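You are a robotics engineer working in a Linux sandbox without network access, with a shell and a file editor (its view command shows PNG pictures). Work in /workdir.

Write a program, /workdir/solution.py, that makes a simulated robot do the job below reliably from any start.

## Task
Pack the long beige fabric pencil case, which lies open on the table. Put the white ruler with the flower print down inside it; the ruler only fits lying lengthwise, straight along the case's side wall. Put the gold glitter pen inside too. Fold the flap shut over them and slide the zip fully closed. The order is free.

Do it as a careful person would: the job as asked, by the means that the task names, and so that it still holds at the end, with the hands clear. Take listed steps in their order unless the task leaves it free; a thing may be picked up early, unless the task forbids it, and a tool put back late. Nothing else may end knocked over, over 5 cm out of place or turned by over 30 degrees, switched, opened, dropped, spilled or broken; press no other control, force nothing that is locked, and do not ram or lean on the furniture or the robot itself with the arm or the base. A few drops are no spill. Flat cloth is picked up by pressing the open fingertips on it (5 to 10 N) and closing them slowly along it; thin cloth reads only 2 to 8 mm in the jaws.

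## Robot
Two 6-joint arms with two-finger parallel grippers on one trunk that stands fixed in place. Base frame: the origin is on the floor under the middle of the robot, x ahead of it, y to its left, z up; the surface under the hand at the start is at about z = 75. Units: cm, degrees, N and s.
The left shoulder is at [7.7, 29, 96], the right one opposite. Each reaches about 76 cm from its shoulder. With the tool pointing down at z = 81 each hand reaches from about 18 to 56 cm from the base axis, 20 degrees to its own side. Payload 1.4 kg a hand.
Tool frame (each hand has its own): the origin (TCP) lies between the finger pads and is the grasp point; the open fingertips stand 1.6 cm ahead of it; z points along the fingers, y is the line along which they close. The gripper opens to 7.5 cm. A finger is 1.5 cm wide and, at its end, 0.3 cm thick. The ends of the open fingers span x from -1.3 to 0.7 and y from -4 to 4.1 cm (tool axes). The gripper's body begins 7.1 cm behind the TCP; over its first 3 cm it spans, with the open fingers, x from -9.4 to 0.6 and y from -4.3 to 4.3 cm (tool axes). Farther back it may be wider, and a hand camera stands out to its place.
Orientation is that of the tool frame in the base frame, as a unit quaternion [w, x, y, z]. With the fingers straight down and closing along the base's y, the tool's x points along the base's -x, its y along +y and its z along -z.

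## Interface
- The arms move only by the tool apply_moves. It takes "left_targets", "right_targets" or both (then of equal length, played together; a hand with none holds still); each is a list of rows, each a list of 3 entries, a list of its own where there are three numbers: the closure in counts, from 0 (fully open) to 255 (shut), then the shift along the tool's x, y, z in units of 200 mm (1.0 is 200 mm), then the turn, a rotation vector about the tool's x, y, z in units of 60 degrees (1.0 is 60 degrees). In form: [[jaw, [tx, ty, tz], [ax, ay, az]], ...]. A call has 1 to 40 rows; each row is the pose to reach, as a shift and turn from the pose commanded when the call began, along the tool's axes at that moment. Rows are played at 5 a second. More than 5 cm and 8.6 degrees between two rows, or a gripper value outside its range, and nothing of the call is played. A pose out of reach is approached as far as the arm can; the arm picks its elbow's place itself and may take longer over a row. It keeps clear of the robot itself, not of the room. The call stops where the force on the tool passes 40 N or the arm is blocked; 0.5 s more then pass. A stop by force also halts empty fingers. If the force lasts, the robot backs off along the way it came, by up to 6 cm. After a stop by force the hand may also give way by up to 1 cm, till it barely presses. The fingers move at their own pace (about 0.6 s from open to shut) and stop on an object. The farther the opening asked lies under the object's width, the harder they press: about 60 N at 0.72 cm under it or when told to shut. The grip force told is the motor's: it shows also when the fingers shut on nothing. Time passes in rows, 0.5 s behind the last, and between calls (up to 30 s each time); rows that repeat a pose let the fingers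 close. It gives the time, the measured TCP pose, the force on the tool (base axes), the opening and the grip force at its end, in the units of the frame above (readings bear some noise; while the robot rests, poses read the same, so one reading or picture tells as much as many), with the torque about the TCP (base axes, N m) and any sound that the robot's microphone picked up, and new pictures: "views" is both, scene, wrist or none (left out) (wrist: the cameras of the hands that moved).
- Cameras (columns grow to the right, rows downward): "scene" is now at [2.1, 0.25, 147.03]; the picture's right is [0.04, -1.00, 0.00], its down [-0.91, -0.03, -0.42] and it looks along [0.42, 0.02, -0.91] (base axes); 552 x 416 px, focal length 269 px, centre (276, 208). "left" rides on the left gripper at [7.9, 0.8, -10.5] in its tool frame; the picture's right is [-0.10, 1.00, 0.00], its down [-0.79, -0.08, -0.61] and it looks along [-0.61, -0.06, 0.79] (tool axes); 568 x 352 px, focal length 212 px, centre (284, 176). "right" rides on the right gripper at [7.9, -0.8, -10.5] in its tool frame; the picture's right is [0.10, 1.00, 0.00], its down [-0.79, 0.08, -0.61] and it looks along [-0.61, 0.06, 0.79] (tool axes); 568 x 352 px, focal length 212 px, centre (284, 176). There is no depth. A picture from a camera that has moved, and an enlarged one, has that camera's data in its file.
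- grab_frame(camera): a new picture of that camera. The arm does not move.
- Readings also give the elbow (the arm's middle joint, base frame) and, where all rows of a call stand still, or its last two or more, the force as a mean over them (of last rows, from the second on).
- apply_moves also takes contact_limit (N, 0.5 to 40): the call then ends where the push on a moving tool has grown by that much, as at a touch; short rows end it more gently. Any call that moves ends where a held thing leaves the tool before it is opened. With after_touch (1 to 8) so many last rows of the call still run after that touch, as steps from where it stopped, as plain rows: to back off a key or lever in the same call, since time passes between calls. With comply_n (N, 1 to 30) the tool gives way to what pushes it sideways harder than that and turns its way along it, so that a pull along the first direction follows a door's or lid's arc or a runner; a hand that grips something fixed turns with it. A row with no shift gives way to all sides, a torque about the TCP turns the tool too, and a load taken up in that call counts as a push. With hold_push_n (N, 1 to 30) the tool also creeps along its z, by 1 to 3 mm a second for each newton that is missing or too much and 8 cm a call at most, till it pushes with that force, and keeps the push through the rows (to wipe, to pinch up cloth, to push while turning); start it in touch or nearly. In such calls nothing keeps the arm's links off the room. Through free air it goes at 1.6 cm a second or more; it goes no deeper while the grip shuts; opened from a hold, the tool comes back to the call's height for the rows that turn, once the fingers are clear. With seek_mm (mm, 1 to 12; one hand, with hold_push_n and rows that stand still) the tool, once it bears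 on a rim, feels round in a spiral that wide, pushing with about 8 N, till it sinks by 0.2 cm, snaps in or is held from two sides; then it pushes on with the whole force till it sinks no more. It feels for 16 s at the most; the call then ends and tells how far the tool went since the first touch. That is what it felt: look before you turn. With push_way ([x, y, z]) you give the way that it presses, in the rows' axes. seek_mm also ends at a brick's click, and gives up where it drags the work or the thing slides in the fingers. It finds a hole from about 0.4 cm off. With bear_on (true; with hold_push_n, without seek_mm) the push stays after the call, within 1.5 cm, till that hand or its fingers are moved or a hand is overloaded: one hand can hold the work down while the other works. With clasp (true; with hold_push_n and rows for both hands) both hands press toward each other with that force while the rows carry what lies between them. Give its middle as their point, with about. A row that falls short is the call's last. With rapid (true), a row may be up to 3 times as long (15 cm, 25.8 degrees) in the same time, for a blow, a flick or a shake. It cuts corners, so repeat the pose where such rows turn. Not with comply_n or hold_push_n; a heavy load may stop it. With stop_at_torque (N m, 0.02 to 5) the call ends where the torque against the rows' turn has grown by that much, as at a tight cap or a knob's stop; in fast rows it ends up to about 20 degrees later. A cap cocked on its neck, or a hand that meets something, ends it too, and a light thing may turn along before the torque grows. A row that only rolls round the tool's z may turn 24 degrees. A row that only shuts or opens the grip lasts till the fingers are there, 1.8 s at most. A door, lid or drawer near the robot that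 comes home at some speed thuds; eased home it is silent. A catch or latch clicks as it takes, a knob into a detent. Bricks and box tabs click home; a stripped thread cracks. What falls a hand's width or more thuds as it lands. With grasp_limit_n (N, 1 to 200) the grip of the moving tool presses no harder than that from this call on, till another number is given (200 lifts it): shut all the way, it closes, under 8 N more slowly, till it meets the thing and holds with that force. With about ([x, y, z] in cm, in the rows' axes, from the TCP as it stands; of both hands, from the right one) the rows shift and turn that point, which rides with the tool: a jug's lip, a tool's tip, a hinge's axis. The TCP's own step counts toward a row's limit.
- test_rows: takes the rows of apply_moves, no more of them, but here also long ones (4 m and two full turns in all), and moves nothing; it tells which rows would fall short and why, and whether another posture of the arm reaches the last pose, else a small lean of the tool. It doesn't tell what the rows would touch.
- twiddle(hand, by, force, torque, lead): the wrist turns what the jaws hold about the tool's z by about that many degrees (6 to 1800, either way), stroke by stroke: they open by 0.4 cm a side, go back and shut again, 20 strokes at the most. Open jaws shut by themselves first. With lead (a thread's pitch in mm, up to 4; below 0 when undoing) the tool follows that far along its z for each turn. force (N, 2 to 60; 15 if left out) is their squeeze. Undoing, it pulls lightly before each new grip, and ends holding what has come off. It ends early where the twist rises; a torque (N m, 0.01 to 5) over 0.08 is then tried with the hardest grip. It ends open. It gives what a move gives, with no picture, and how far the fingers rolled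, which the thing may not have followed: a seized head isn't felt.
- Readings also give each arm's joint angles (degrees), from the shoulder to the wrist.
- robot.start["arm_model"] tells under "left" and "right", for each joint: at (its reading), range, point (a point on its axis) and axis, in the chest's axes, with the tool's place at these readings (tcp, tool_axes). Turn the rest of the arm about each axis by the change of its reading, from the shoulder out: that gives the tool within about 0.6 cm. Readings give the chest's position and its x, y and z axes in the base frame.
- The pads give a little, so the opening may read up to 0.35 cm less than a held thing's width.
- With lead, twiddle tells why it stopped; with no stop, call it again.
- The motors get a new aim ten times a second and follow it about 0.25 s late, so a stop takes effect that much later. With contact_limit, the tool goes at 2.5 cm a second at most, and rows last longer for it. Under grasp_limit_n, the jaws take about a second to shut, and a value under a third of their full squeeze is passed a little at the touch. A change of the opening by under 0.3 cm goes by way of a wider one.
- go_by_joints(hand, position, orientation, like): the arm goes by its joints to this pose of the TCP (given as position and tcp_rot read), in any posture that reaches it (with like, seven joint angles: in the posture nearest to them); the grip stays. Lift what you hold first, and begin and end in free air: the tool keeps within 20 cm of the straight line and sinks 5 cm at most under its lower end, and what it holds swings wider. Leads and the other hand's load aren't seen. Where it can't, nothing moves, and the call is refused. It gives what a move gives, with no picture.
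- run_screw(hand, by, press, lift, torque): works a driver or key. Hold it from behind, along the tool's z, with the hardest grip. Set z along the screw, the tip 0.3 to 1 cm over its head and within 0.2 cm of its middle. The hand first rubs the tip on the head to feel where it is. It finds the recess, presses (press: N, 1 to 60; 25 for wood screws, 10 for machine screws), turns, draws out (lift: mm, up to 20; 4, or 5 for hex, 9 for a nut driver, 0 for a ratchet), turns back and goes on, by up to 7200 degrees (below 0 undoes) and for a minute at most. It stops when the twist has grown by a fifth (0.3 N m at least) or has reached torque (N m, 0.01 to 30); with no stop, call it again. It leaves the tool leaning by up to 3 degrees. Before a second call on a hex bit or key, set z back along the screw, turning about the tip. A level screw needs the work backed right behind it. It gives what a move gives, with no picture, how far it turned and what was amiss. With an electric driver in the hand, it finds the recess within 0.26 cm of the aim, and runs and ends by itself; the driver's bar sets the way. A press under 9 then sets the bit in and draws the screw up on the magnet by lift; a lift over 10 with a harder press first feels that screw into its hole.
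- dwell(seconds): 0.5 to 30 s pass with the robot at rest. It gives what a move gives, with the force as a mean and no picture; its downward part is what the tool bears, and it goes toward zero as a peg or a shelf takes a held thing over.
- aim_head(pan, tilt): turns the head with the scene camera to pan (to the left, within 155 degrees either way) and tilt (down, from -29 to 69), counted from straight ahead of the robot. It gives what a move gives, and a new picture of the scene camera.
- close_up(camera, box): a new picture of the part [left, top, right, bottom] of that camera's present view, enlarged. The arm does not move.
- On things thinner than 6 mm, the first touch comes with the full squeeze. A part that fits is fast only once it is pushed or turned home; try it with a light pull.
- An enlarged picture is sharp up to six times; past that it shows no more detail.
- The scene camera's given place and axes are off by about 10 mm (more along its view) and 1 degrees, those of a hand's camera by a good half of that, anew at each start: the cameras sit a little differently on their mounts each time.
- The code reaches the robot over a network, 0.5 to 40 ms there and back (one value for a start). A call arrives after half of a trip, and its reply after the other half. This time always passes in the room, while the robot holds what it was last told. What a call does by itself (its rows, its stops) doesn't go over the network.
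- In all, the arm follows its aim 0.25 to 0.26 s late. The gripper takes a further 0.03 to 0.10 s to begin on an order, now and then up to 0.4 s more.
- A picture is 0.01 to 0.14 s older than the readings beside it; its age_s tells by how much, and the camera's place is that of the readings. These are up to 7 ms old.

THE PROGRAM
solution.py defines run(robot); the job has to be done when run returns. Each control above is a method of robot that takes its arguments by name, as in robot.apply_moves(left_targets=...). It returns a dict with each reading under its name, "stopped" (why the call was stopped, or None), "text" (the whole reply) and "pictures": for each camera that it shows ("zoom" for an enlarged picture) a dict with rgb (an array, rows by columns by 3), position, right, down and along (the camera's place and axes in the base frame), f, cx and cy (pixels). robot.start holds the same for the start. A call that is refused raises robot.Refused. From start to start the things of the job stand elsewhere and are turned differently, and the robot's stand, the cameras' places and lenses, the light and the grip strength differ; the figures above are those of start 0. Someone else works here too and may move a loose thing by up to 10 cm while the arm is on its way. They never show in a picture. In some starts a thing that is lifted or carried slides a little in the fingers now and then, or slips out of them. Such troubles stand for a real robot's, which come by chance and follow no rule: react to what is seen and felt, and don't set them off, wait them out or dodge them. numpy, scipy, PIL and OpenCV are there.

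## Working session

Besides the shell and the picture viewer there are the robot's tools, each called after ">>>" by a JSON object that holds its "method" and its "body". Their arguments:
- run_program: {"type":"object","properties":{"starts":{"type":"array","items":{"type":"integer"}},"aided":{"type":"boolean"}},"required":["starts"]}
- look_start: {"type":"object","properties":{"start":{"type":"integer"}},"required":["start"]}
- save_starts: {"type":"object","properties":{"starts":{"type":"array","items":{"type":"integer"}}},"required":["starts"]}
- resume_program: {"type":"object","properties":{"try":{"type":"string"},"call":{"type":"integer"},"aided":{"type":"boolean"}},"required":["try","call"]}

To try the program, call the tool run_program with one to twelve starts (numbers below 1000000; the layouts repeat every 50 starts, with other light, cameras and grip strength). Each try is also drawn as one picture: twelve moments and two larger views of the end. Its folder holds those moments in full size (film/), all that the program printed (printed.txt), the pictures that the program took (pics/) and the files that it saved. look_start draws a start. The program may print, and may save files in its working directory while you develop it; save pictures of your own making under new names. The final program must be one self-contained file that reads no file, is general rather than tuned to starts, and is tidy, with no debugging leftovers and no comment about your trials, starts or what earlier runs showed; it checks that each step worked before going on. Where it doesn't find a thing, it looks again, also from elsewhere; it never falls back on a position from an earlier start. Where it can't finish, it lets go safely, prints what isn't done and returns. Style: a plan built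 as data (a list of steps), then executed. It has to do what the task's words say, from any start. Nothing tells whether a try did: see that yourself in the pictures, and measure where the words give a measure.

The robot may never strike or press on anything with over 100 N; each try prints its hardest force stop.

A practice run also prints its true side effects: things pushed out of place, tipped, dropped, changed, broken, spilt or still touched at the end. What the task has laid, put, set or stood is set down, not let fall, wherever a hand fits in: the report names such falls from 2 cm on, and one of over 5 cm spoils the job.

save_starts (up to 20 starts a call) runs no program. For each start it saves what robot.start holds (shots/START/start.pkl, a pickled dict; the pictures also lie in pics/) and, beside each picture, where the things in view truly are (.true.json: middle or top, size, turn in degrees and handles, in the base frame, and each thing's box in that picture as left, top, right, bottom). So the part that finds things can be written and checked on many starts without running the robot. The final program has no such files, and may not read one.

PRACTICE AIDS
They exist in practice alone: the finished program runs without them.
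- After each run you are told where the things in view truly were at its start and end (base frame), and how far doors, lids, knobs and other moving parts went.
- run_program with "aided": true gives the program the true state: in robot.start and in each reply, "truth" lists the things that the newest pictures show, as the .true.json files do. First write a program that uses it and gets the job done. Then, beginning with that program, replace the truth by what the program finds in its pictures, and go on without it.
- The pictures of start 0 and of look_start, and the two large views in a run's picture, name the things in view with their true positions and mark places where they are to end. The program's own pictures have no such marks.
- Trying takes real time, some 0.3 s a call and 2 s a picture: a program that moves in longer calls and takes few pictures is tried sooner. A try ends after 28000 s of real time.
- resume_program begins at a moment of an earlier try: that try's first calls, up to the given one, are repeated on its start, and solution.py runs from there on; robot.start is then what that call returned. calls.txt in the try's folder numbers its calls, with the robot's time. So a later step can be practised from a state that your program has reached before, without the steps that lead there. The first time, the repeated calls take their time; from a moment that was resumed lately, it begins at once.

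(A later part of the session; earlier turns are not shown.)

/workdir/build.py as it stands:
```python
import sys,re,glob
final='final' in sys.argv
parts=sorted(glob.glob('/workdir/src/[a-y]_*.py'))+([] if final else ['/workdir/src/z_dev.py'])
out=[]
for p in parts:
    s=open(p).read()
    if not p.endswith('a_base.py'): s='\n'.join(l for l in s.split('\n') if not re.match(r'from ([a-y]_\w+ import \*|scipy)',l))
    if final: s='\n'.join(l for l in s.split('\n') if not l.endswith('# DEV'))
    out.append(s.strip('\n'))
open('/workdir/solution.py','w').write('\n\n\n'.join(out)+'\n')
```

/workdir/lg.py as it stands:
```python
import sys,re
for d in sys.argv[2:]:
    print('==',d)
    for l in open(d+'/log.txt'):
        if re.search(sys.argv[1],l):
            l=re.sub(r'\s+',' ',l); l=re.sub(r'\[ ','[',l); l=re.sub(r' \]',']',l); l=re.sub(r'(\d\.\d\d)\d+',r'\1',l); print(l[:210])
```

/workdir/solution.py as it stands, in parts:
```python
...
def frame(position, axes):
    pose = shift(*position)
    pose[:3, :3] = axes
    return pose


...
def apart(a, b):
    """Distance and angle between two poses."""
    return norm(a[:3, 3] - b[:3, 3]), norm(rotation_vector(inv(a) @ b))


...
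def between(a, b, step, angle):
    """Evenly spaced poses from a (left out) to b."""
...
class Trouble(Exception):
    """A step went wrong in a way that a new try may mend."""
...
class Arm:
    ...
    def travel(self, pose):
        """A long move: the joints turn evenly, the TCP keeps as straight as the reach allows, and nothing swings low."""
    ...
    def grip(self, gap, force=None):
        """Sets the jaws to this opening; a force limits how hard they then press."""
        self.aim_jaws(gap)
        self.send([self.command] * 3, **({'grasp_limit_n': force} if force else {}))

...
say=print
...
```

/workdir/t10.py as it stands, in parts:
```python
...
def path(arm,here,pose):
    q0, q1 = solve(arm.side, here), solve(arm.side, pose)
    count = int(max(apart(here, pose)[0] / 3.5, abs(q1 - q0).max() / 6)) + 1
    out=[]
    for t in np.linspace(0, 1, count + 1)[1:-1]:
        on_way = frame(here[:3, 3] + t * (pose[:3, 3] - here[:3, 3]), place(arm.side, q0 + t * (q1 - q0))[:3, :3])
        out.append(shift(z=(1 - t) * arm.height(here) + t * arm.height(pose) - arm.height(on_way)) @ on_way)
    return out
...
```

```bash
cd /workdir && python lg.py '>>|Trying|ruler|load|pen at|pen in' runs/035_start237 | grep -v "^ sight\|survey" | sed 's/flap 110.*//' | cut -c1-200 | head -40; python lg.py '>>|Trying|ruler|load' runs/035_start240 | grep -v "^ sight\|survey" | sed 's/flap 110.*//' | cut -c1-200 | head -10; python lg.py '>>|Trying|pen at|ruler at|stretch' runs/035_start23[34] | cut -c1-200
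```

```text
== runs/035_start237
ruler plan 23 180 left (30, -18, 180, 15) 
 [95s] gripped l gap 2.99 miss [0.23 -0.11 0.7] | ruler in case [-29.77 -9.35 0.1] z[0. 0.2] yaw 77 tilt 0 err(tool) [0.95 -0.92 -0.86] | case [0.5 -0.82 0.] 1 t0 
 [97s] lifted l gap 2.99 miss [-0.22 0.01 -0.56] | ruler in case [-29.38 -9.66 6.3] z[5.5 7.1] yaw 77 tilt 5 err(tool) [0.95 -1.02 -0.68] | case [0.5 -0.82 0.] 1 t0 
 load l q 0.83 change [-0.14 0.01 -0.08] [0.02 3.7 0.12] err [-1.26 0.33 0.12] 
 [106s] met l gap 2.99 miss [0.41 0.12 0.03] | ruler in case [-15.25 -18.54 8.9] z[5.4 12.4] yaw -28 tilt 38 err(tool) [0.97 0.31 -0.8] | case [0.5 -0.82 0.] 1 t0 
 >> stopped in row 2 (left hand): the held thing left the tool; the commanded pose is now the measured one [] 
 [110s] taken r gap 0.13 miss [0.01 -0.01 -0.01] | ruler in case [-15.11 -18.53 8.7] z[5.4 12.1] yaw -27 tilt 38 err(tool) [1.38 -0.29 -0.01] | case [0.5 -0.82 0.] 1 t0 
 load r q 0.99 change [-0.45 0.03 -0.38] [-0.04 0.47 -0.01] err [-0.87 0.32 0.07] 
 [120s] over r gap 0.13 miss [-0.1 -0.01 -0.11] | ruler in case [-0.6 -3.21 7.4] z[5.8 9.] yaw 4 tilt 109 err(tool) [0.39 1.35 -0.35] | case [0.55 -0.52 -0.06] 1 t0 
 [122s] in r gap 0.13 miss [0.12 0.04 0.02] | ruler in case [0.16 -1.9 3.9] z[1.3 6.6] yaw -24 tilt 108 err(tool) [0.51 1.31 -0.24] | case [0.55 -0.52 -0.06] 1 t0 
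 [124s] in r gap 0.11 miss [-0.01 0.23 0.7] | ruler in case [0.11 -1.48 2.6] z[0.3 4.9] yaw -18 tilt 109 err(tool) [0.39 1.29 -0.41] | case [0.33 -0.48 -0.06] 1 t0 
Trying to put the ruler into the case: the ruler does not go in 
 ruler at [39.7 1.7 77.6] in case [0.11 -1.48 2.6] z[0.3 4.9] yaw -18 tilt 109 
 pen at [45.2 -22.2 75.6] in case [10.49 20.74 0.6] z[0. 1.2] yaw -43 tilt 0 
set down ruler 10 [46. 16.] 0 -65 
ruler plan 40 0 left (0, -18, 180, 15) 
 [169s] gripped l gap 2.99 miss [0.01 0.06 0.68] | ruler in case [-13.98 -10.91 0.1] z[0. 0.2] yaw -36 tilt 0 err(tool) [1.08 0.54 -0.38] | case [0.49 -0.8 0.] -0 t0 
 [171s] lifted l gap 2.99 miss [0.07 -0.01 0.01] | ruler in case [-14. -10.77 7.] z[6.8 7.1] yaw -36 tilt 0 err(tool) [1.03 0.5 -0.35] | case [0.49 -0.8 0.] -0 t0 
 >> stopped in row 7 (left hand): the held thing left the tool; the commanded pose is now the measured one [] 
Trying to put the ruler into the case: the left arm stopped short: stopped in row 7 (left hand): the held thing left the tool; the commanded pose is now the measured one 
 ruler at [41.6 22.4 75.1] in case [-14.63 -16.61 0.1] z[0. 0.2] yaw -24 tilt 0 
 pen at [45.2 -22.2 75.6] in case [9.99 20.75 0.6] z[0. 1.2] yaw -43 tilt 0 
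ruler plan 40 0 left (0, -18, 180, 15) 
 [212s] gripped l gap 3.03 miss [0.04 0.25 0.68] | ruler in case [-14.75 -16.77 0.1] z[0. 0.2] yaw -24 tilt 0 err(tool) [0.95 0.69 -0.41] | case [0.49 -0.81 0.] -0 t0 
 [213s] lifted l gap 3.03 miss [-0.01 0.14 -0.06] | ruler in case [-14.67 -16.83 6.9] z[6.8 7.] yaw -24 tilt 0 err(tool) [0.98 0.8 -0.33] | case [0.49 -0.81 0.] -0 t0 
 load l q 0.91 change [-0.04 -0. 0.03] [-0. 0.81 0.04] err [-0.95 0.41 0.85] 
 [219s] met l gap 3.03 miss [0.01 0.21 -0.12] | ruler in case [-11.72 -14.19 9.] z[8. 9.9] yaw -17 tilt 33 err(tool) [0.92 0.4 -0.87] | case [0.49 -0.81 0.] -0 t0 
 >> stopped in row 2 (left hand): the held thing left the tool; the commanded pose is now the measured one [] 
 [223s] taken r gap 0.16 miss [-0. -0.02 -0.03] | ruler in case [-11.74 -14.05 8.7] z[7.7 9.8] yaw -18 tilt 34 err(tool) [1.2 0.34 0.06] | case [0.49 -0.81 0.] -0 t0 
 load r q 0.92 change [-0.38 -0.1 -0.36] [-0.04 0.32 -0.22] err [-0.77 0.47 0.69] 
 [233s] over r gap 0.16 miss [0.01 -0.01 -0.04] | ruler in case [-0.6 -3.21 8.] z[5.3 10.7] yaw 27 tilt 109 err(tool) [0.23 1.25 -0.88] | case [0.54 -0.52 -0.02] 1 t0 
 [236s] in r gap 0.16 miss [0.03 -0.04 0.13] | ruler in case [0.26 -2.11 4.6] z[2.9 6.3] yaw -2 tilt 109 err(tool) [0.29 1.3 -0.88] | case [0.54 -0.52 -0.02] 1 t0 
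 [237s] in r gap 0.16 miss [0.03 -0.05 0.09] | ruler in case [0.01 -1.28 2.4] z[0.7 4.] yaw -2 tilt 109 err(tool) [0.24 1.21 -0.87] | case [0.54 -0.52 -0.02] 1 t0 
 [241s] let go r gap 0.68 miss [-0.05 -0.05 -0.07] | ruler in case [0.09 -1.34 1.8] z[0.3 3.3] yaw 2 tilt 107 | case [0.56 -0.66 -0.02] 1 t0 
 [261s] gripped r gap 0.97 miss [-0.11 0.24 0.7] | pen in case [9.85 20.73 0.6] z[0. 1.3] yaw -42 tilt 1 err(tool) [0.03 0.45 -0.3] | case [0.56 -0.66 -0.02] 1 t0 
 [263s] lifted r gap 0.43 miss [-0.09 -0.08 -0.15] | pen in case [11.26 20.26 1.3] z[0. 2.5] yaw -41 tilt 5 err(tool) [3.41 0.15 5.01] | case [0.56 -0.66 -0.02] 1 t0 
Trying to put the pen into the case: the pen slipped out 
 pen at [43.8 -22.5 76.1] in case [11.26 20.26 1.1] z[0. 2.1] yaw -41 tilt 4 
 >> stopped in row 1 (right hand): the held thing left the tool; the commanded pose is now the measured one [] 
== runs/035_start240
ruler plan 23 0 right (20, 10, 180, 15) 
 [94s] gripped r gap 2.99 miss [-0.15 -0.01 0.69] | ruler in case [21.22 -8.23 0.1] z[0. 0.2] yaw -27 tilt 0 err(tool) [-0.43 0.15 0.27] | case [0.52 -0.78 -0.] 1 t0 
 [95s] lifted r gap 2.99 miss [-0.02 -0.08 -0.5] | ruler in case [21.14 -8.17 6.5] z[6.3 6.6] yaw -26 tilt 0 err(tool) [-0.36 0.29 0.44] | case [0.52 -0.78 -0.] 1 t0 
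 load r q 0.98 change [-0.13 0.03 -0.07] [0. -1.07 -0.01] err [-0.31 0.26 -1.17] 
 [104s] met r gap 2.99 miss [0. -0.14 -0.64] | ruler in case [24.79 -14.3 7.6] z[4.3 10.9] yaw 33 tilt 56 err(tool) [0.68 0.28 1.02] | case [0.52 -0.78 -0.] 1 t0 
Trying to put the ruler into the case: the second hand missed the ruler 
 ruler at [41.6 18.7 82.7] in case [24.49 -14.2 7.7] z[4.3 11.1] yaw 31 tilt 60 
set down ruler 6 [34. -24.] 90 0 
ruler plan 35 180 right (0, 10, 180, 15) 
== runs/035_start233
 >> stopped in row 13 (left hand): the held thing left the tool; the commanded pose is now the measured one [] 
Trying to put the ruler into the case: the left arm stopped short: stopped in row 13 (left hand): the held thing left the tool; the commanded pose is now the measured one 
 ruler at [43.3 22.7 75.1] in case [13.72 -25.1 0.1] z[0. 0.2] yaw 48 tilt 0 
 pen at [55.4 -26.2 75.6] in case [-13.64 17.2 0.6] z[0. 1.2] yaw -54 tilt 0 
Trying to put the pen into the case: the pen is not where it was 
 pen at [47.8 -21. 75.6] in case [-4.8 14.85 0.6] z[0. 1.2] yaw -54 tilt 0 
 >> stopped in row 7 (right hand): the held thing left the tool; the commanded pose is now the measured one [] 
Trying to put the pen into the case: the right arm stopped short: stopped in row 7 (right hand): the held thing left the tool; the commanded pose is now the measured one 
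 pen at [47.6 -20.8 75.6] in case [-4.54 14.72 0.6] z[0. 1.2] yaw -55 tilt 0 
stretch -7.3 0.5 hold 7.6 room 3.0 right -4 [lean 10 16 cam -3] holder 11 [lean 0 -42 cam 15] 
stretch 0.7 9.0 hold -7.6 room 3.5 left 2 [lean 30 -0 cam -0] holder 11 [lean 0 42 cam 15] 
== runs/035_start234
 >> stopped in row 2 (left hand): the held thing left the tool; the commanded pose is now the measured one [] 
stretch -7.2 0.5 hold 7.6 room 2.0 left 12 [lean 0 -8 cam -0] holder 7 [lean 0 42 cam -15] 
stretch 0.4 9.0 hold -4.5 room 2.4 left 3 [lean -10 -0 cam 180] holder 4 [lean 0 56 cam -0] 
 >> None ['left hand out of reach, approached as far as the arm can: row 6 (row 6: the arm would meet the other arm; short by 0.6 cm and 0.0 degrees)'] 
Trying to close the zip: the left arm stopped short: out of reach 
 >> None ['left hand out of reach, approached as far as the arm can: row 1 (row 1: the arm would meet the other arm; short by 1.5 cm and 1.0 degrees)'] 
 >> None ['left hand out of reach, approached as far as the arm can: row 1 (row 1: the arm would meet the other arm; short by 2.0 cm and 1.0 degrees)'] 
stretch 5.0 9.0 hold -7.6 room 2.7 right -9 [lean -10 8 cam 1] holder 13 [lean -29 -15 cam -43] 
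```

```bash
cd /workdir && cat > ex15.py <<'E'

_put_in=put_in; DROPPED=[]
def put_in(job,arm,path,gaps,lean):
    if arm.load=='pen' and not DROPPED:
        DROPPED.append(1); goal=path()[0]; d=apart(arm.pose,goal)[0]
        left=[0,2,4,6,3,5,1][int(abs(job.places['case'][1,3])*100)%7]
        mid=between(arm.pose,goal,1,200); mid=mid[max(len(mid)-1-left,0)]
        arm.travel(frame(mid[:3,3],goal[:3,:3])); arm.grip(1.8); arm.grip(0); say('dropped',left)
        raise Trouble('test drop')
    _put_in(job,arm,path,gaps,lean)
E
python build.py && cat ex15.py >> solution.py
```

```text
(no output)
```

>>> {"method": "run_program", "body": {"starts": [243,244,245,246,247,248,249], "aided": true}}

```text
start 243: the program ran to its end; ended at 433 s after 299 calls; force stops 0; side effects: none; picture: runs/036_start243/film.png
truly, at the start (base frame, cm): floral ruler middle [32.5, 8.4, 75.1], turned 37.0 degrees; pencil case top [46.7, 6.3, 75.3], turned -81.0 degrees; glitter pen middle [39.5, -23.6, 75.6], turned -59.0 degrees; pencil case flap middle [43.6, 5.8, 78.9], turned to 110.0 degrees (shut 0.0, open 110.0); key ring middle [48.1, -4.7, 76.9], turned to -0.2 degrees (shut -5.0, open 110.0); pencil case middle [46.7, 6.3, 77.0], turned -81.0 degrees; zebra bookmark middle [58.3, -12.1, 76.5], turned -90.0 degrees; bird bookmark middle [60.2, -6.5, 76.5], turned -90.0 degrees; wrapped craft mat middle [58.1, -23.9, 75.1], turned -91.0 degrees; wrapped notebook middle [62.4, -10.1, 75.8], turned -90.0 degrees; pencil middle [64.2, -18.4, 75.4], turned -180.0 degrees; bear sticky note pack middle [57.6, -33.0, 75.2], turned -90.0 degrees; glue tape roller middle [64.8, -23.2, 75.7], turned -90.0 degrees; tape dispenser middle [66.0, 16.5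, 78.6], turned -4.0 degrees; heart corner bookmark middle [68.1, -13.5, 76.6], turned -90.0 degrees; metal feather bookmark middle [69.6, -7.3, 76.6], turned -90.0 degrees
truly, at the end (base frame, cm): pencil case top [46.5, 6.0, 75.3], turned -80.0 degrees; pencil case flap middle [45.3, 5.8, 78.7], turned to -0.0 degrees (shut 0.0, open 110.0); pencil case zip middle [48.0, -2.2, 79.5], slid to 0.07 (shut 0.0, open 16.0); rubber stamp middle [55.0, 49.0, 78.9], turned -90.0 degrees
truly, parts that move: pencil case flap turns from 0 (shut) to 110 (open) degrees: 110 at the start, -0 to 110 on the way, -0 at the end; key ring turns from -5 (shut) to 110 (open) degrees: -0.2 at the start, -3.9 to -0.2 on the way, -3.9 at the end; stapler arm turns from 0 (shut) to 9 (open) degrees: -0 at the start, -0 to -0 on the way, -0 at the end; pencil case zip slides from 0 (shut) to 160 (open) mm: 160 at the start, -0 to 160 on the way, 0.7 at the end; pen button slides from 0 (shut) to 4 (open) mm: -0 at the start, -0 to -0 on the way, -0 at the end; letter scale tare button slides from 0 (shut) to 2 (open) mm: -0 at the start, -0 to -0 on the way, -0 at the end
dropped 4
[171] pack_pen: test drop
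[194] pack_pen: the pen is not where it was

start 244: the program ran to its end; ended at 434 s after 324 calls; force stops 0; side effects: none; picture: runs/036_start244/film.png
truly, at the start (base frame, cm): floral ruler middle [32.6, 23.4, 75.1], turned 162.0 degrees; pencil case top [46.1, 8.4, 75.3], turned -139.0 degrees; glitter pen middle [44.7, -11.4, 75.6], turned -58.0 degrees; pencil case flap middle [44.0, 10.8, 78.9], turned to 110.0 degrees (shut 0.0, open 110.0); key ring middle [37.5, 1.4, 76.9], turned to -0.2 degrees (shut -5.0, open 110.0); pencil case middle [46.1, 8.4, 77.0], turned -139.0 degrees; zebra bookmark middle [63.3, -17.2, 76.5], turned -90.0 degrees; bird bookmark middle [65.2, -11.6, 76.5], turned -90.0 degrees; rubber stamp middle [60.0, 44.0, 78.9], turned -90.0 degrees; wrapped notebook middle [67.4, -15.1, 75.8], turned -90.0 degrees; wrapped craft mat middle [63.1, -28.9, 75.1], turned -91.0 degrees
truly, at the end (base frame, cm): floral ruler middle [45.3, 8.3, 75.4], turned -48.0 degrees; pencil case top [45.5, 7.9, 75.3], turned -138.0 degrees; pencil case flap middle [44.7, 8.8, 78.7], turned to -0.0 degrees (shut 0.0, open 110.0); pencil case zip middle [39.2, 2.2, 79.5], slid to 0.0 (shut 0.0, open 16.0)
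truly, parts that move: pencil case flap turns from 0 (shut) to 110 (open) degrees: 110 at the start, -0 to 110 on the way, -0 at the end; key ring turns from -5 (shut) to 110 (open) degrees: -0.2 at the start, -4.4 to -0.2 on the way, -4.4 at the end; stapler arm turns from 0 (shut) to 9 (open) degrees: -0 at the start, -0 to -0 on the way, -0 at the end; pencil case zip slides from 0 (shut) to 160 (open) mm: 160 at the start, -0 to 160 on the way, 0 at the end; pen button slides from 0 (shut) to 4 (open) mm: -0 at the start, -0 to -0 on the way, -0 at the end; letter scale tare button slides from 0 (shut) to 2 (open) mm: -0 at the start, -0 to -0 on the way, -0 at the end
[97] pack_ruler: the left arm stopped short: stopped in row 9 (left hand): the held thing left the tool; the commande
[142] pack_ruler: the left arm stopped short: stopped in row 6 (left hand): the held thing left the tool; the commande
dropped 0
[240] pack_pen: test drop

start 245: the program ran to its end; ended at 502 s after 510 calls; force stops 0; side effects: none; picture: runs/036_start245/film.png
truly, at the start (base frame, cm): floral ruler middle [41.2, 8.8, 75.1], turned -42.0 degrees; pencil case top [39.1, -11.9, 75.3], turned 115.0 degrees; glitter pen middle [39.2, -34.8, 75.6], turned -108.0 degrees; pencil case flap middle [42.0, -10.6, 78.9], turned to 110.0 degrees (shut 0.0, open 110.0); pencil case zip middle [42.3, -18.8, 79.5], slid to 16.0 (shut 0.0, open 16.0); pencil case middle [39.1, -11.9, 77.0], turned 115.0 degrees; rubber stamp middle [55.0, 39.0, 78.9], turned -90.0 degrees; key ring middle [34.7, -1.7, 76.9], turned to -0.2 degrees (shut -5.0, open 110.0); stapler arm middle [55.5, 53.8, 79.1], turned to -0.0 degrees (shut 0.0, open 9.0); stapler middle [55.5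, 54.0, 76.6], turned -84.0 degrees; zebra bookmark middle [58.3, -22.2, 76.5], turned -90.0 degrees; wrapped craft mat middle [58.1, -33.9, 75.1], turned -91.0 degrees; bird bookmark middle [60.2, -16.6, 76.5], turned -90.0 degrees; letter scale tare button middle [62.9, 37.5, 76.9], slid to -0.0 (shut 0.0, open 0.2); bear sticky note pack middle [57.6, -43.0, 75.2], turned -90.0 degrees; wrapped notebook middle [62.4, -20.1, 75.8], turned -90.0 degrees
truly, at the end (base frame, cm): floral ruler middle [38.8, -12.5, 75.4], turned -155.0 degrees; pencil case top [39.1, -12.1, 75.3], turned 115.0 degrees; glitter pen middle [40.2, -14.9, 80.1], turned 114.0 degrees; pencil case flap middle [42.0, -10.7, 78.9], turned to 110.0 degrees (shut 0.0, open 110.0); pen button middle [43.2, -21.6, 80.5], slid to -0.0 (shut 0.0, open 0.4); stapler arm middle [55.5, 53.8, 79.1], turned to -0.0 degrees (shut 0.0, open 9.0); bear sticky note pack middle [57.6, -43.0, 75.2], turned -90.0 degrees; clear sticky note pack middle [56.7, -63.0, 75.2], turned -90.0 degrees; cat index tab pack middle [59.6, -50.7, 75.2], turned -89.0 degrees; stapler middle [55.5, 54.0, 76.6], turned -84.0 degrees; wrapped craft mat middle [58.1, -33.9, 75.1], turned -91.0 degrees
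truly, parts that move: pencil case flap turns from 0 (shut) to 110 (open) degrees: 110 at the start, 110 to 110 on the way, 110 at the end; pencil case zip slides from 0 (shut) to 160 (open) mm: 160 at the start, 160 to 160 on the way, 160 at the end; key ring turns from -5 (shut) to 110 (open) degrees: -0.2 at the start, -0.6 to -0.2 on the way, -0.6 at the end; stapler arm turns from 0 (shut) to 9 (open) degrees: -0 at the start, -0 to -0 on the way, -0 at the end; letter scale tare button slides from 0 (shut) to 2 (open) mm: -0 at the start, -0 to -0 on the way, -0 at the end; pen button slides from 0 (shut) to 4 (open) mm: -0 at the start, -0 to -0 on the way, -0 at the end
[97] pack_ruler: the left arm stopped short: stopped in row 10 (left hand): the held thing left the tool; the command
[193] pack_pen: the right arm stopped short: stopped in row 7 (right hand): the held thing left the tool; the comman
dropped 5
[236] pack_pen: test drop
[259] pack_pen: the pen has moved
[267] pack_pen: the pen is not seen on the desk
[311] pack_pen: the fingers missed the pen
[321] pack_pen: the pen is not seen on the desk
[339] pack_pen: the pen is not seen on the desk
[357] pack_pen: the pen is not seen on the desk
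[375] pack_pen: the pen is not seen on the desk
[392] pack_pen: the pen is not seen on the desk
[411] pack_pen: the pen is not seen on the desk
[430] pack_pen: the pen is not seen on the desk
[448] pack_pen: the pen is not seen on the desk
[464] pack_pen: the pen is not seen on the desk
[480] pack_pen: the pen is not seen on the desk

start 246: the program ran to its end; ended at 1206 s after 829 calls; force stops 0; side effects: pencil case was pushed out of place; picture: runs/036_start246/film.png
truly, at the start (base frame, cm): floral ruler middle [37.1, 18.6, 75.1], turned 124.0 degrees; pencil case top [43.7, 7.4, 75.3], turned -175.0 degrees; glitter pen middle [33.5, -10.8, 75.6], turned 99.0 degrees; pencil case flap middle [43.4, 10.6, 78.9], turned to 110.0 degrees (shut 0.0, open 110.0); key ring middle [32.6, 6.7, 76.9], turned to -0.2 degrees (shut -5.0, open 110.0); pencil case middle [43.7, 7.4, 77.0], turned -175.0 degrees; zebra bookmark middle [63.3, -17.2, 76.5], turned -90.0 degrees; bird bookmark middle [65.2, -11.6, 76.5], turned -90.0 degrees
truly, at the end (base frame, cm): floral ruler middle [38.5, 1.4, 75.4], turned -95.0 degrees; pencil case top [38.6, 0.8, 75.3], turned 175.0 degrees; glitter pen middle [36.3, 0.8, 77.5], turned 165.0 degrees; pencil case flap middle [38.8, 2.4, 79.1], turned to 25.3 degrees (shut 0.0, open 110.0); pencil case zip middle [33.5, 1.3, 79.5], slid to 3.26 (shut 0.0, open 16.0)
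truly, parts that move: pencil case flap turns from 0 (shut) to 110 (open) degrees: 110 at the start, 19 to 110 on the way, 25.3 at the end; key ring turns from -5 (shut) to 110 (open) degrees: -0.2 at the start, -5 to -0.2 on the way, -5 at the end; stapler arm turns from 0 (shut) to 9 (open) degrees: -0 at the start, -0 to -0 on the way, -0 at the end; pencil case zip slides from 0 (shut) to 160 (open) mm: 160 at the start, 32.6 to 160 on the way, 32.6 at the end; pen button slides from 0 (shut) to 4 (open) mm: -0 at the start, -0 to -0 on the way, -0 at the end; letter scale tare button slides from 0 (shut) to 2 (open) mm: -0 at the start, -0 to -0 on the way, -0 at the end
dropped 4
[164] pack_pen: test drop
[259] close_zip: the fingers missed the slider
[320] close_zip: the fingers missed the slider
[801] close_zip: the slider does not go all the way
[925] close_zip: the fingers missed the slider
[993] close_zip: the fingers missed the slider
[1058] close_zip: the fingers missed the slider
[1125] close_zip: the fingers missed the slider
[1186] close_zip: the fingers missed the slider

start 247: the program ran to its end; ended at 378 s after 269 calls; force stops 0; side effects: none; picture: runs/036_start247/film.png
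truly, at the start (base frame, cm): floral ruler middle [54.6, 22.5, 75.1], turned 158.0 degrees; pencil case top [43.7, -3.1, 75.3], turned 47.0 degrees; glitter pen middle [54.3, -26.7, 75.6], turned 74.0 degrees; pencil case flap middle [46.0, -5.3, 78.9], turned to 110.0 degrees (shut 0.0, open 110.0); pencil case zip middle [38.5, -8.7, 79.5], slid to 16.0 (shut 0.0, open 16.0); pencil case middle [43.7, -3.1, 77.0], turned 47.0 degrees; key ring middle [51.5, 4.8, 76.9], turned to -0.2 degrees (shut -5.0, open 110.0); zebra bookmark middle [68.3, -17.2, 76.5], turned -90.0 degrees; rubber stamp middle [65.0, 44.0, 78.9], turned -90.0 degrees
truly, at the end (base frame, cm): pencil case top [43.7, -3.1, 75.3], turned 50.0 degrees; pencil case flap middle [44.6, -3.9, 78.7], turned to -0.0 degrees (shut 0.0, open 110.0); pencil case zip middle [49.1, 3.4, 79.5], slid to 0.0 (shut 0.0, open 16.0)
truly, parts that move: pencil case flap turns from 0 (shut) to 110 (open) degrees: 110 at the start, -0 to 110 on the way, -0 at the end; pencil case zip slides from 0 (shut) to 160 (open) mm: 160 at the start, -0 to 160 on the way, 0 at the end; key ring turns from -5 (shut) to 110 (open) degrees: -0.2 at the start, -3.7 to -0.2 on the way, -3.7 at the end; pen button slides from 0 (shut) to 4 (open) mm: -0 at the start, -0 to -0 on the way, -0 at the end; letter scale tare button slides from 0 (shut) to 2 (open) mm: -0 at the start, -0 to -0 on the way, -0 at the end
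dropped 0
[168] pack_pen: test drop

start 248: the program ran to its end; ended at 379 s after 273 calls; force stops 0; side effects: none; picture: runs/036_start248/film.png
truly, at the start (base frame, cm): floral ruler middle [50.4, 24.5, 75.1], turned 143.0 degrees; pencil case top [39.5, 4.4, 75.3], turned -86.0 degrees; glitter pen middle [46.5, -29.6, 75.6], turned -45.0 degrees; pencil case flap middle [36.3, 4.2, 78.9], turned to 110.0 degrees (shut 0.0, open 110.0); pencil case zip middle [39.1, 11.9, 79.5], slid to 16.0 (shut 0.0, open 16.0); key ring middle [39.8, -6.7, 76.9], turned to -0.2 degrees (shut -5.0, open 110.0); pencil case middle [39.5, 4.4, 77.0], turned -86.0 degrees; zebra bookmark middle [63.3, -17.2, 76.5], turned -90.0 degrees; rubber stamp middle [60.0, 44.0, 78.9], turned -90.0 degrees; bird bookmark middle [65.2, -11.6, 76.5], turned -90.0 degrees; stapler arm middle [60.5, 58.8, 79.1], turned to -0.0 degrees (shut 0.0, open 9.0); wrapped craft mat middle [63.1, -28.9, 75.1], turned -91.0 degrees; stapler middle [60.5, 59.0, 76.6], turned -84.0 degrees; wrapped notebook middle [67.4, -15.1, 75.8], turned -90.0 degrees
truly, at the end (base frame, cm): floral ruler middle [38.7, 3.8, 75.4], turned 5.0 degrees; pencil case top [39.2, 4.2, 75.3], turned -85.0 degrees; pencil case flap middle [38.0, 4.1, 78.7], turned to -0.0 degrees (shut 0.0, open 110.0); pencil case zip middle [40.0, -4.2, 79.5], slid to 0.0 (shut 0.0, open 16.0)
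truly, parts that move: pencil case flap turns from 0 (shut) to 110 (open) degrees: 110 at the start, -0 to 110 on the way, -0 at the end; pencil case zip slides from 0 (shut) to 160 (open) mm: 160 at the start, -0 to 160 on the way, 0 at the end; key ring turns from -5 (shut) to 110 (open) degrees: -0.2 at the start, -4.5 to -0.2 on the way, -4.5 at the end; stapler arm turns from 0 (shut) to 9 (open) degrees: -0 at the start, -0 to -0 on the way, -0 at the end; pen button slides from 0 (shut) to 4 (open) mm: -0 at the start, -0 to -0 on the way, -0 at the end; letter scale tare button slides from 0 (shut) to 2 (open) mm: -0 at the start, -0 to -0 on the way, -0 at the end
dropped 0
[162] pack_pen: test drop

start 249: the program ran to its end; ended at 425 s after 473 calls; force stops 0; side effects: none; picture: runs/036_start249/film.png
truly, at the start (base frame, cm): floral ruler middle [44.7, 23.2, 75.1], turned -174.0 degrees; pencil case top [35.7, 2.3, 75.3], turned -91.0 degrees; glitter pen middle [34.2, -14.6, 75.6], turned 116.0 degrees; pencil case flap middle [32.5, 2.4, 78.9], turned to 110.0 degrees (shut 0.0, open 110.0); pencil case zip middle [35.9, 9.9, 79.5], slid to 16.0 (shut 0.0, open 16.0); key ring middle [35.1, -8.8, 76.9], turned to -0.2 degrees (shut -5.0, open 110.0); pencil case middle [35.7, 2.3, 77.0], turned -91.0 degrees; zebra bookmark middle [58.3, -22.2, 76.5], turned -90.0 degrees; bird bookmark middle [60.2, -16.6, 76.5], turned -90.0 degrees; stapler arm middle [55.5, 53.8, 79.1], turned to -0.0 degrees (shut 0.0, open 9.0); rubber stamp middle [55.0, 39.0, 78.9], turned -90.0 degrees; wrapped notebook middle [62.4, -20.1, 75.8], turned -90.0 degrees; stapler middle [55.5, 54.0, 76.6], turned -84.0 degrees; wrapped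 craft mat middle [58.1, -33.9, 75.1], turned -91.0 degrees; heart corner bookmark middle [68.1, -23.6, 76.6], turned -90.0 degrees; metal feather bookmark middle [69.6, -17.4, 76.6], turned -90.0 degrees
truly, at the end (base frame, cm): floral ruler middle [36.1, 2.2, 75.4], turned -2.0 degrees; stapler arm middle [55.5, 53.8, 79.1], turned to -0.0 degrees (shut 0.0, open 9.0); stapler middle [55.5, 54.0, 76.6], turned -84.0 degrees; bear sticky note pack middle [57.6, -43.0, 75.2], turned -90.0 degrees; clear sticky note pack middle [56.7, -63.0, 75.2], turned -90.0 degrees; cat index tab pack middle [59.6, -50.7, 75.2], turned -89.0 degrees; rose badge blank middle [56.0, 67.5, 75.3], turned -90.0 degrees
truly, parts that move: pencil case flap turns from 0 (shut) to 110 (open) degrees: 110 at the start, 110 to 110 on the way, 110 at the end; pencil case zip slides from 0 (shut) to 160 (open) mm: 160 at the start, 160 to 160 on the way, 160 at the end; key ring turns from -5 (shut) to 110 (open) degrees: -0.2 at the start, -0.5 to -0.2 on the way, -0.5 at the end; stapler arm turns from 0 (shut) to 9 (open) degrees: -0 at the start, -0 to -0 on the way, -0 at the end; pen button slides from 0 (shut) to 4 (open) mm: -0 at the start, -0 to -0 on the way, -0 at the end; letter scale tare button slides from 0 (shut) to 2 (open) mm: -0 at the start, -0 to -0 on the way, -0 at the end
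dropped 2
[162] pack_pen: test drop
[191] pack_pen: the fingers missed the pen
[199] pack_pen: the pen is not seen on the desk
[214] pack_pen: the pen is not seen on the desk
[232] pack_pen: the pen is not seen on the desk
[250] pack_pen: the pen is not seen on the desk
[267] pack_pen: the pen is not seen on the desk
[285] pack_pen: the pen is not seen on the desk
[302] pack_pen: the pen is not seen on the desk
[319] pack_pen: the pen is not seen on the desk
[336] pack_pen: the pen is not seen on the desk
[355] pack_pen: the pen is not seen on the desk
[372] pack_pen: the pen is not seen on the desk
[390] pack_pen: the pen is not seen on the desk
[406] pack_pen: the pen is not seen on the desk
```

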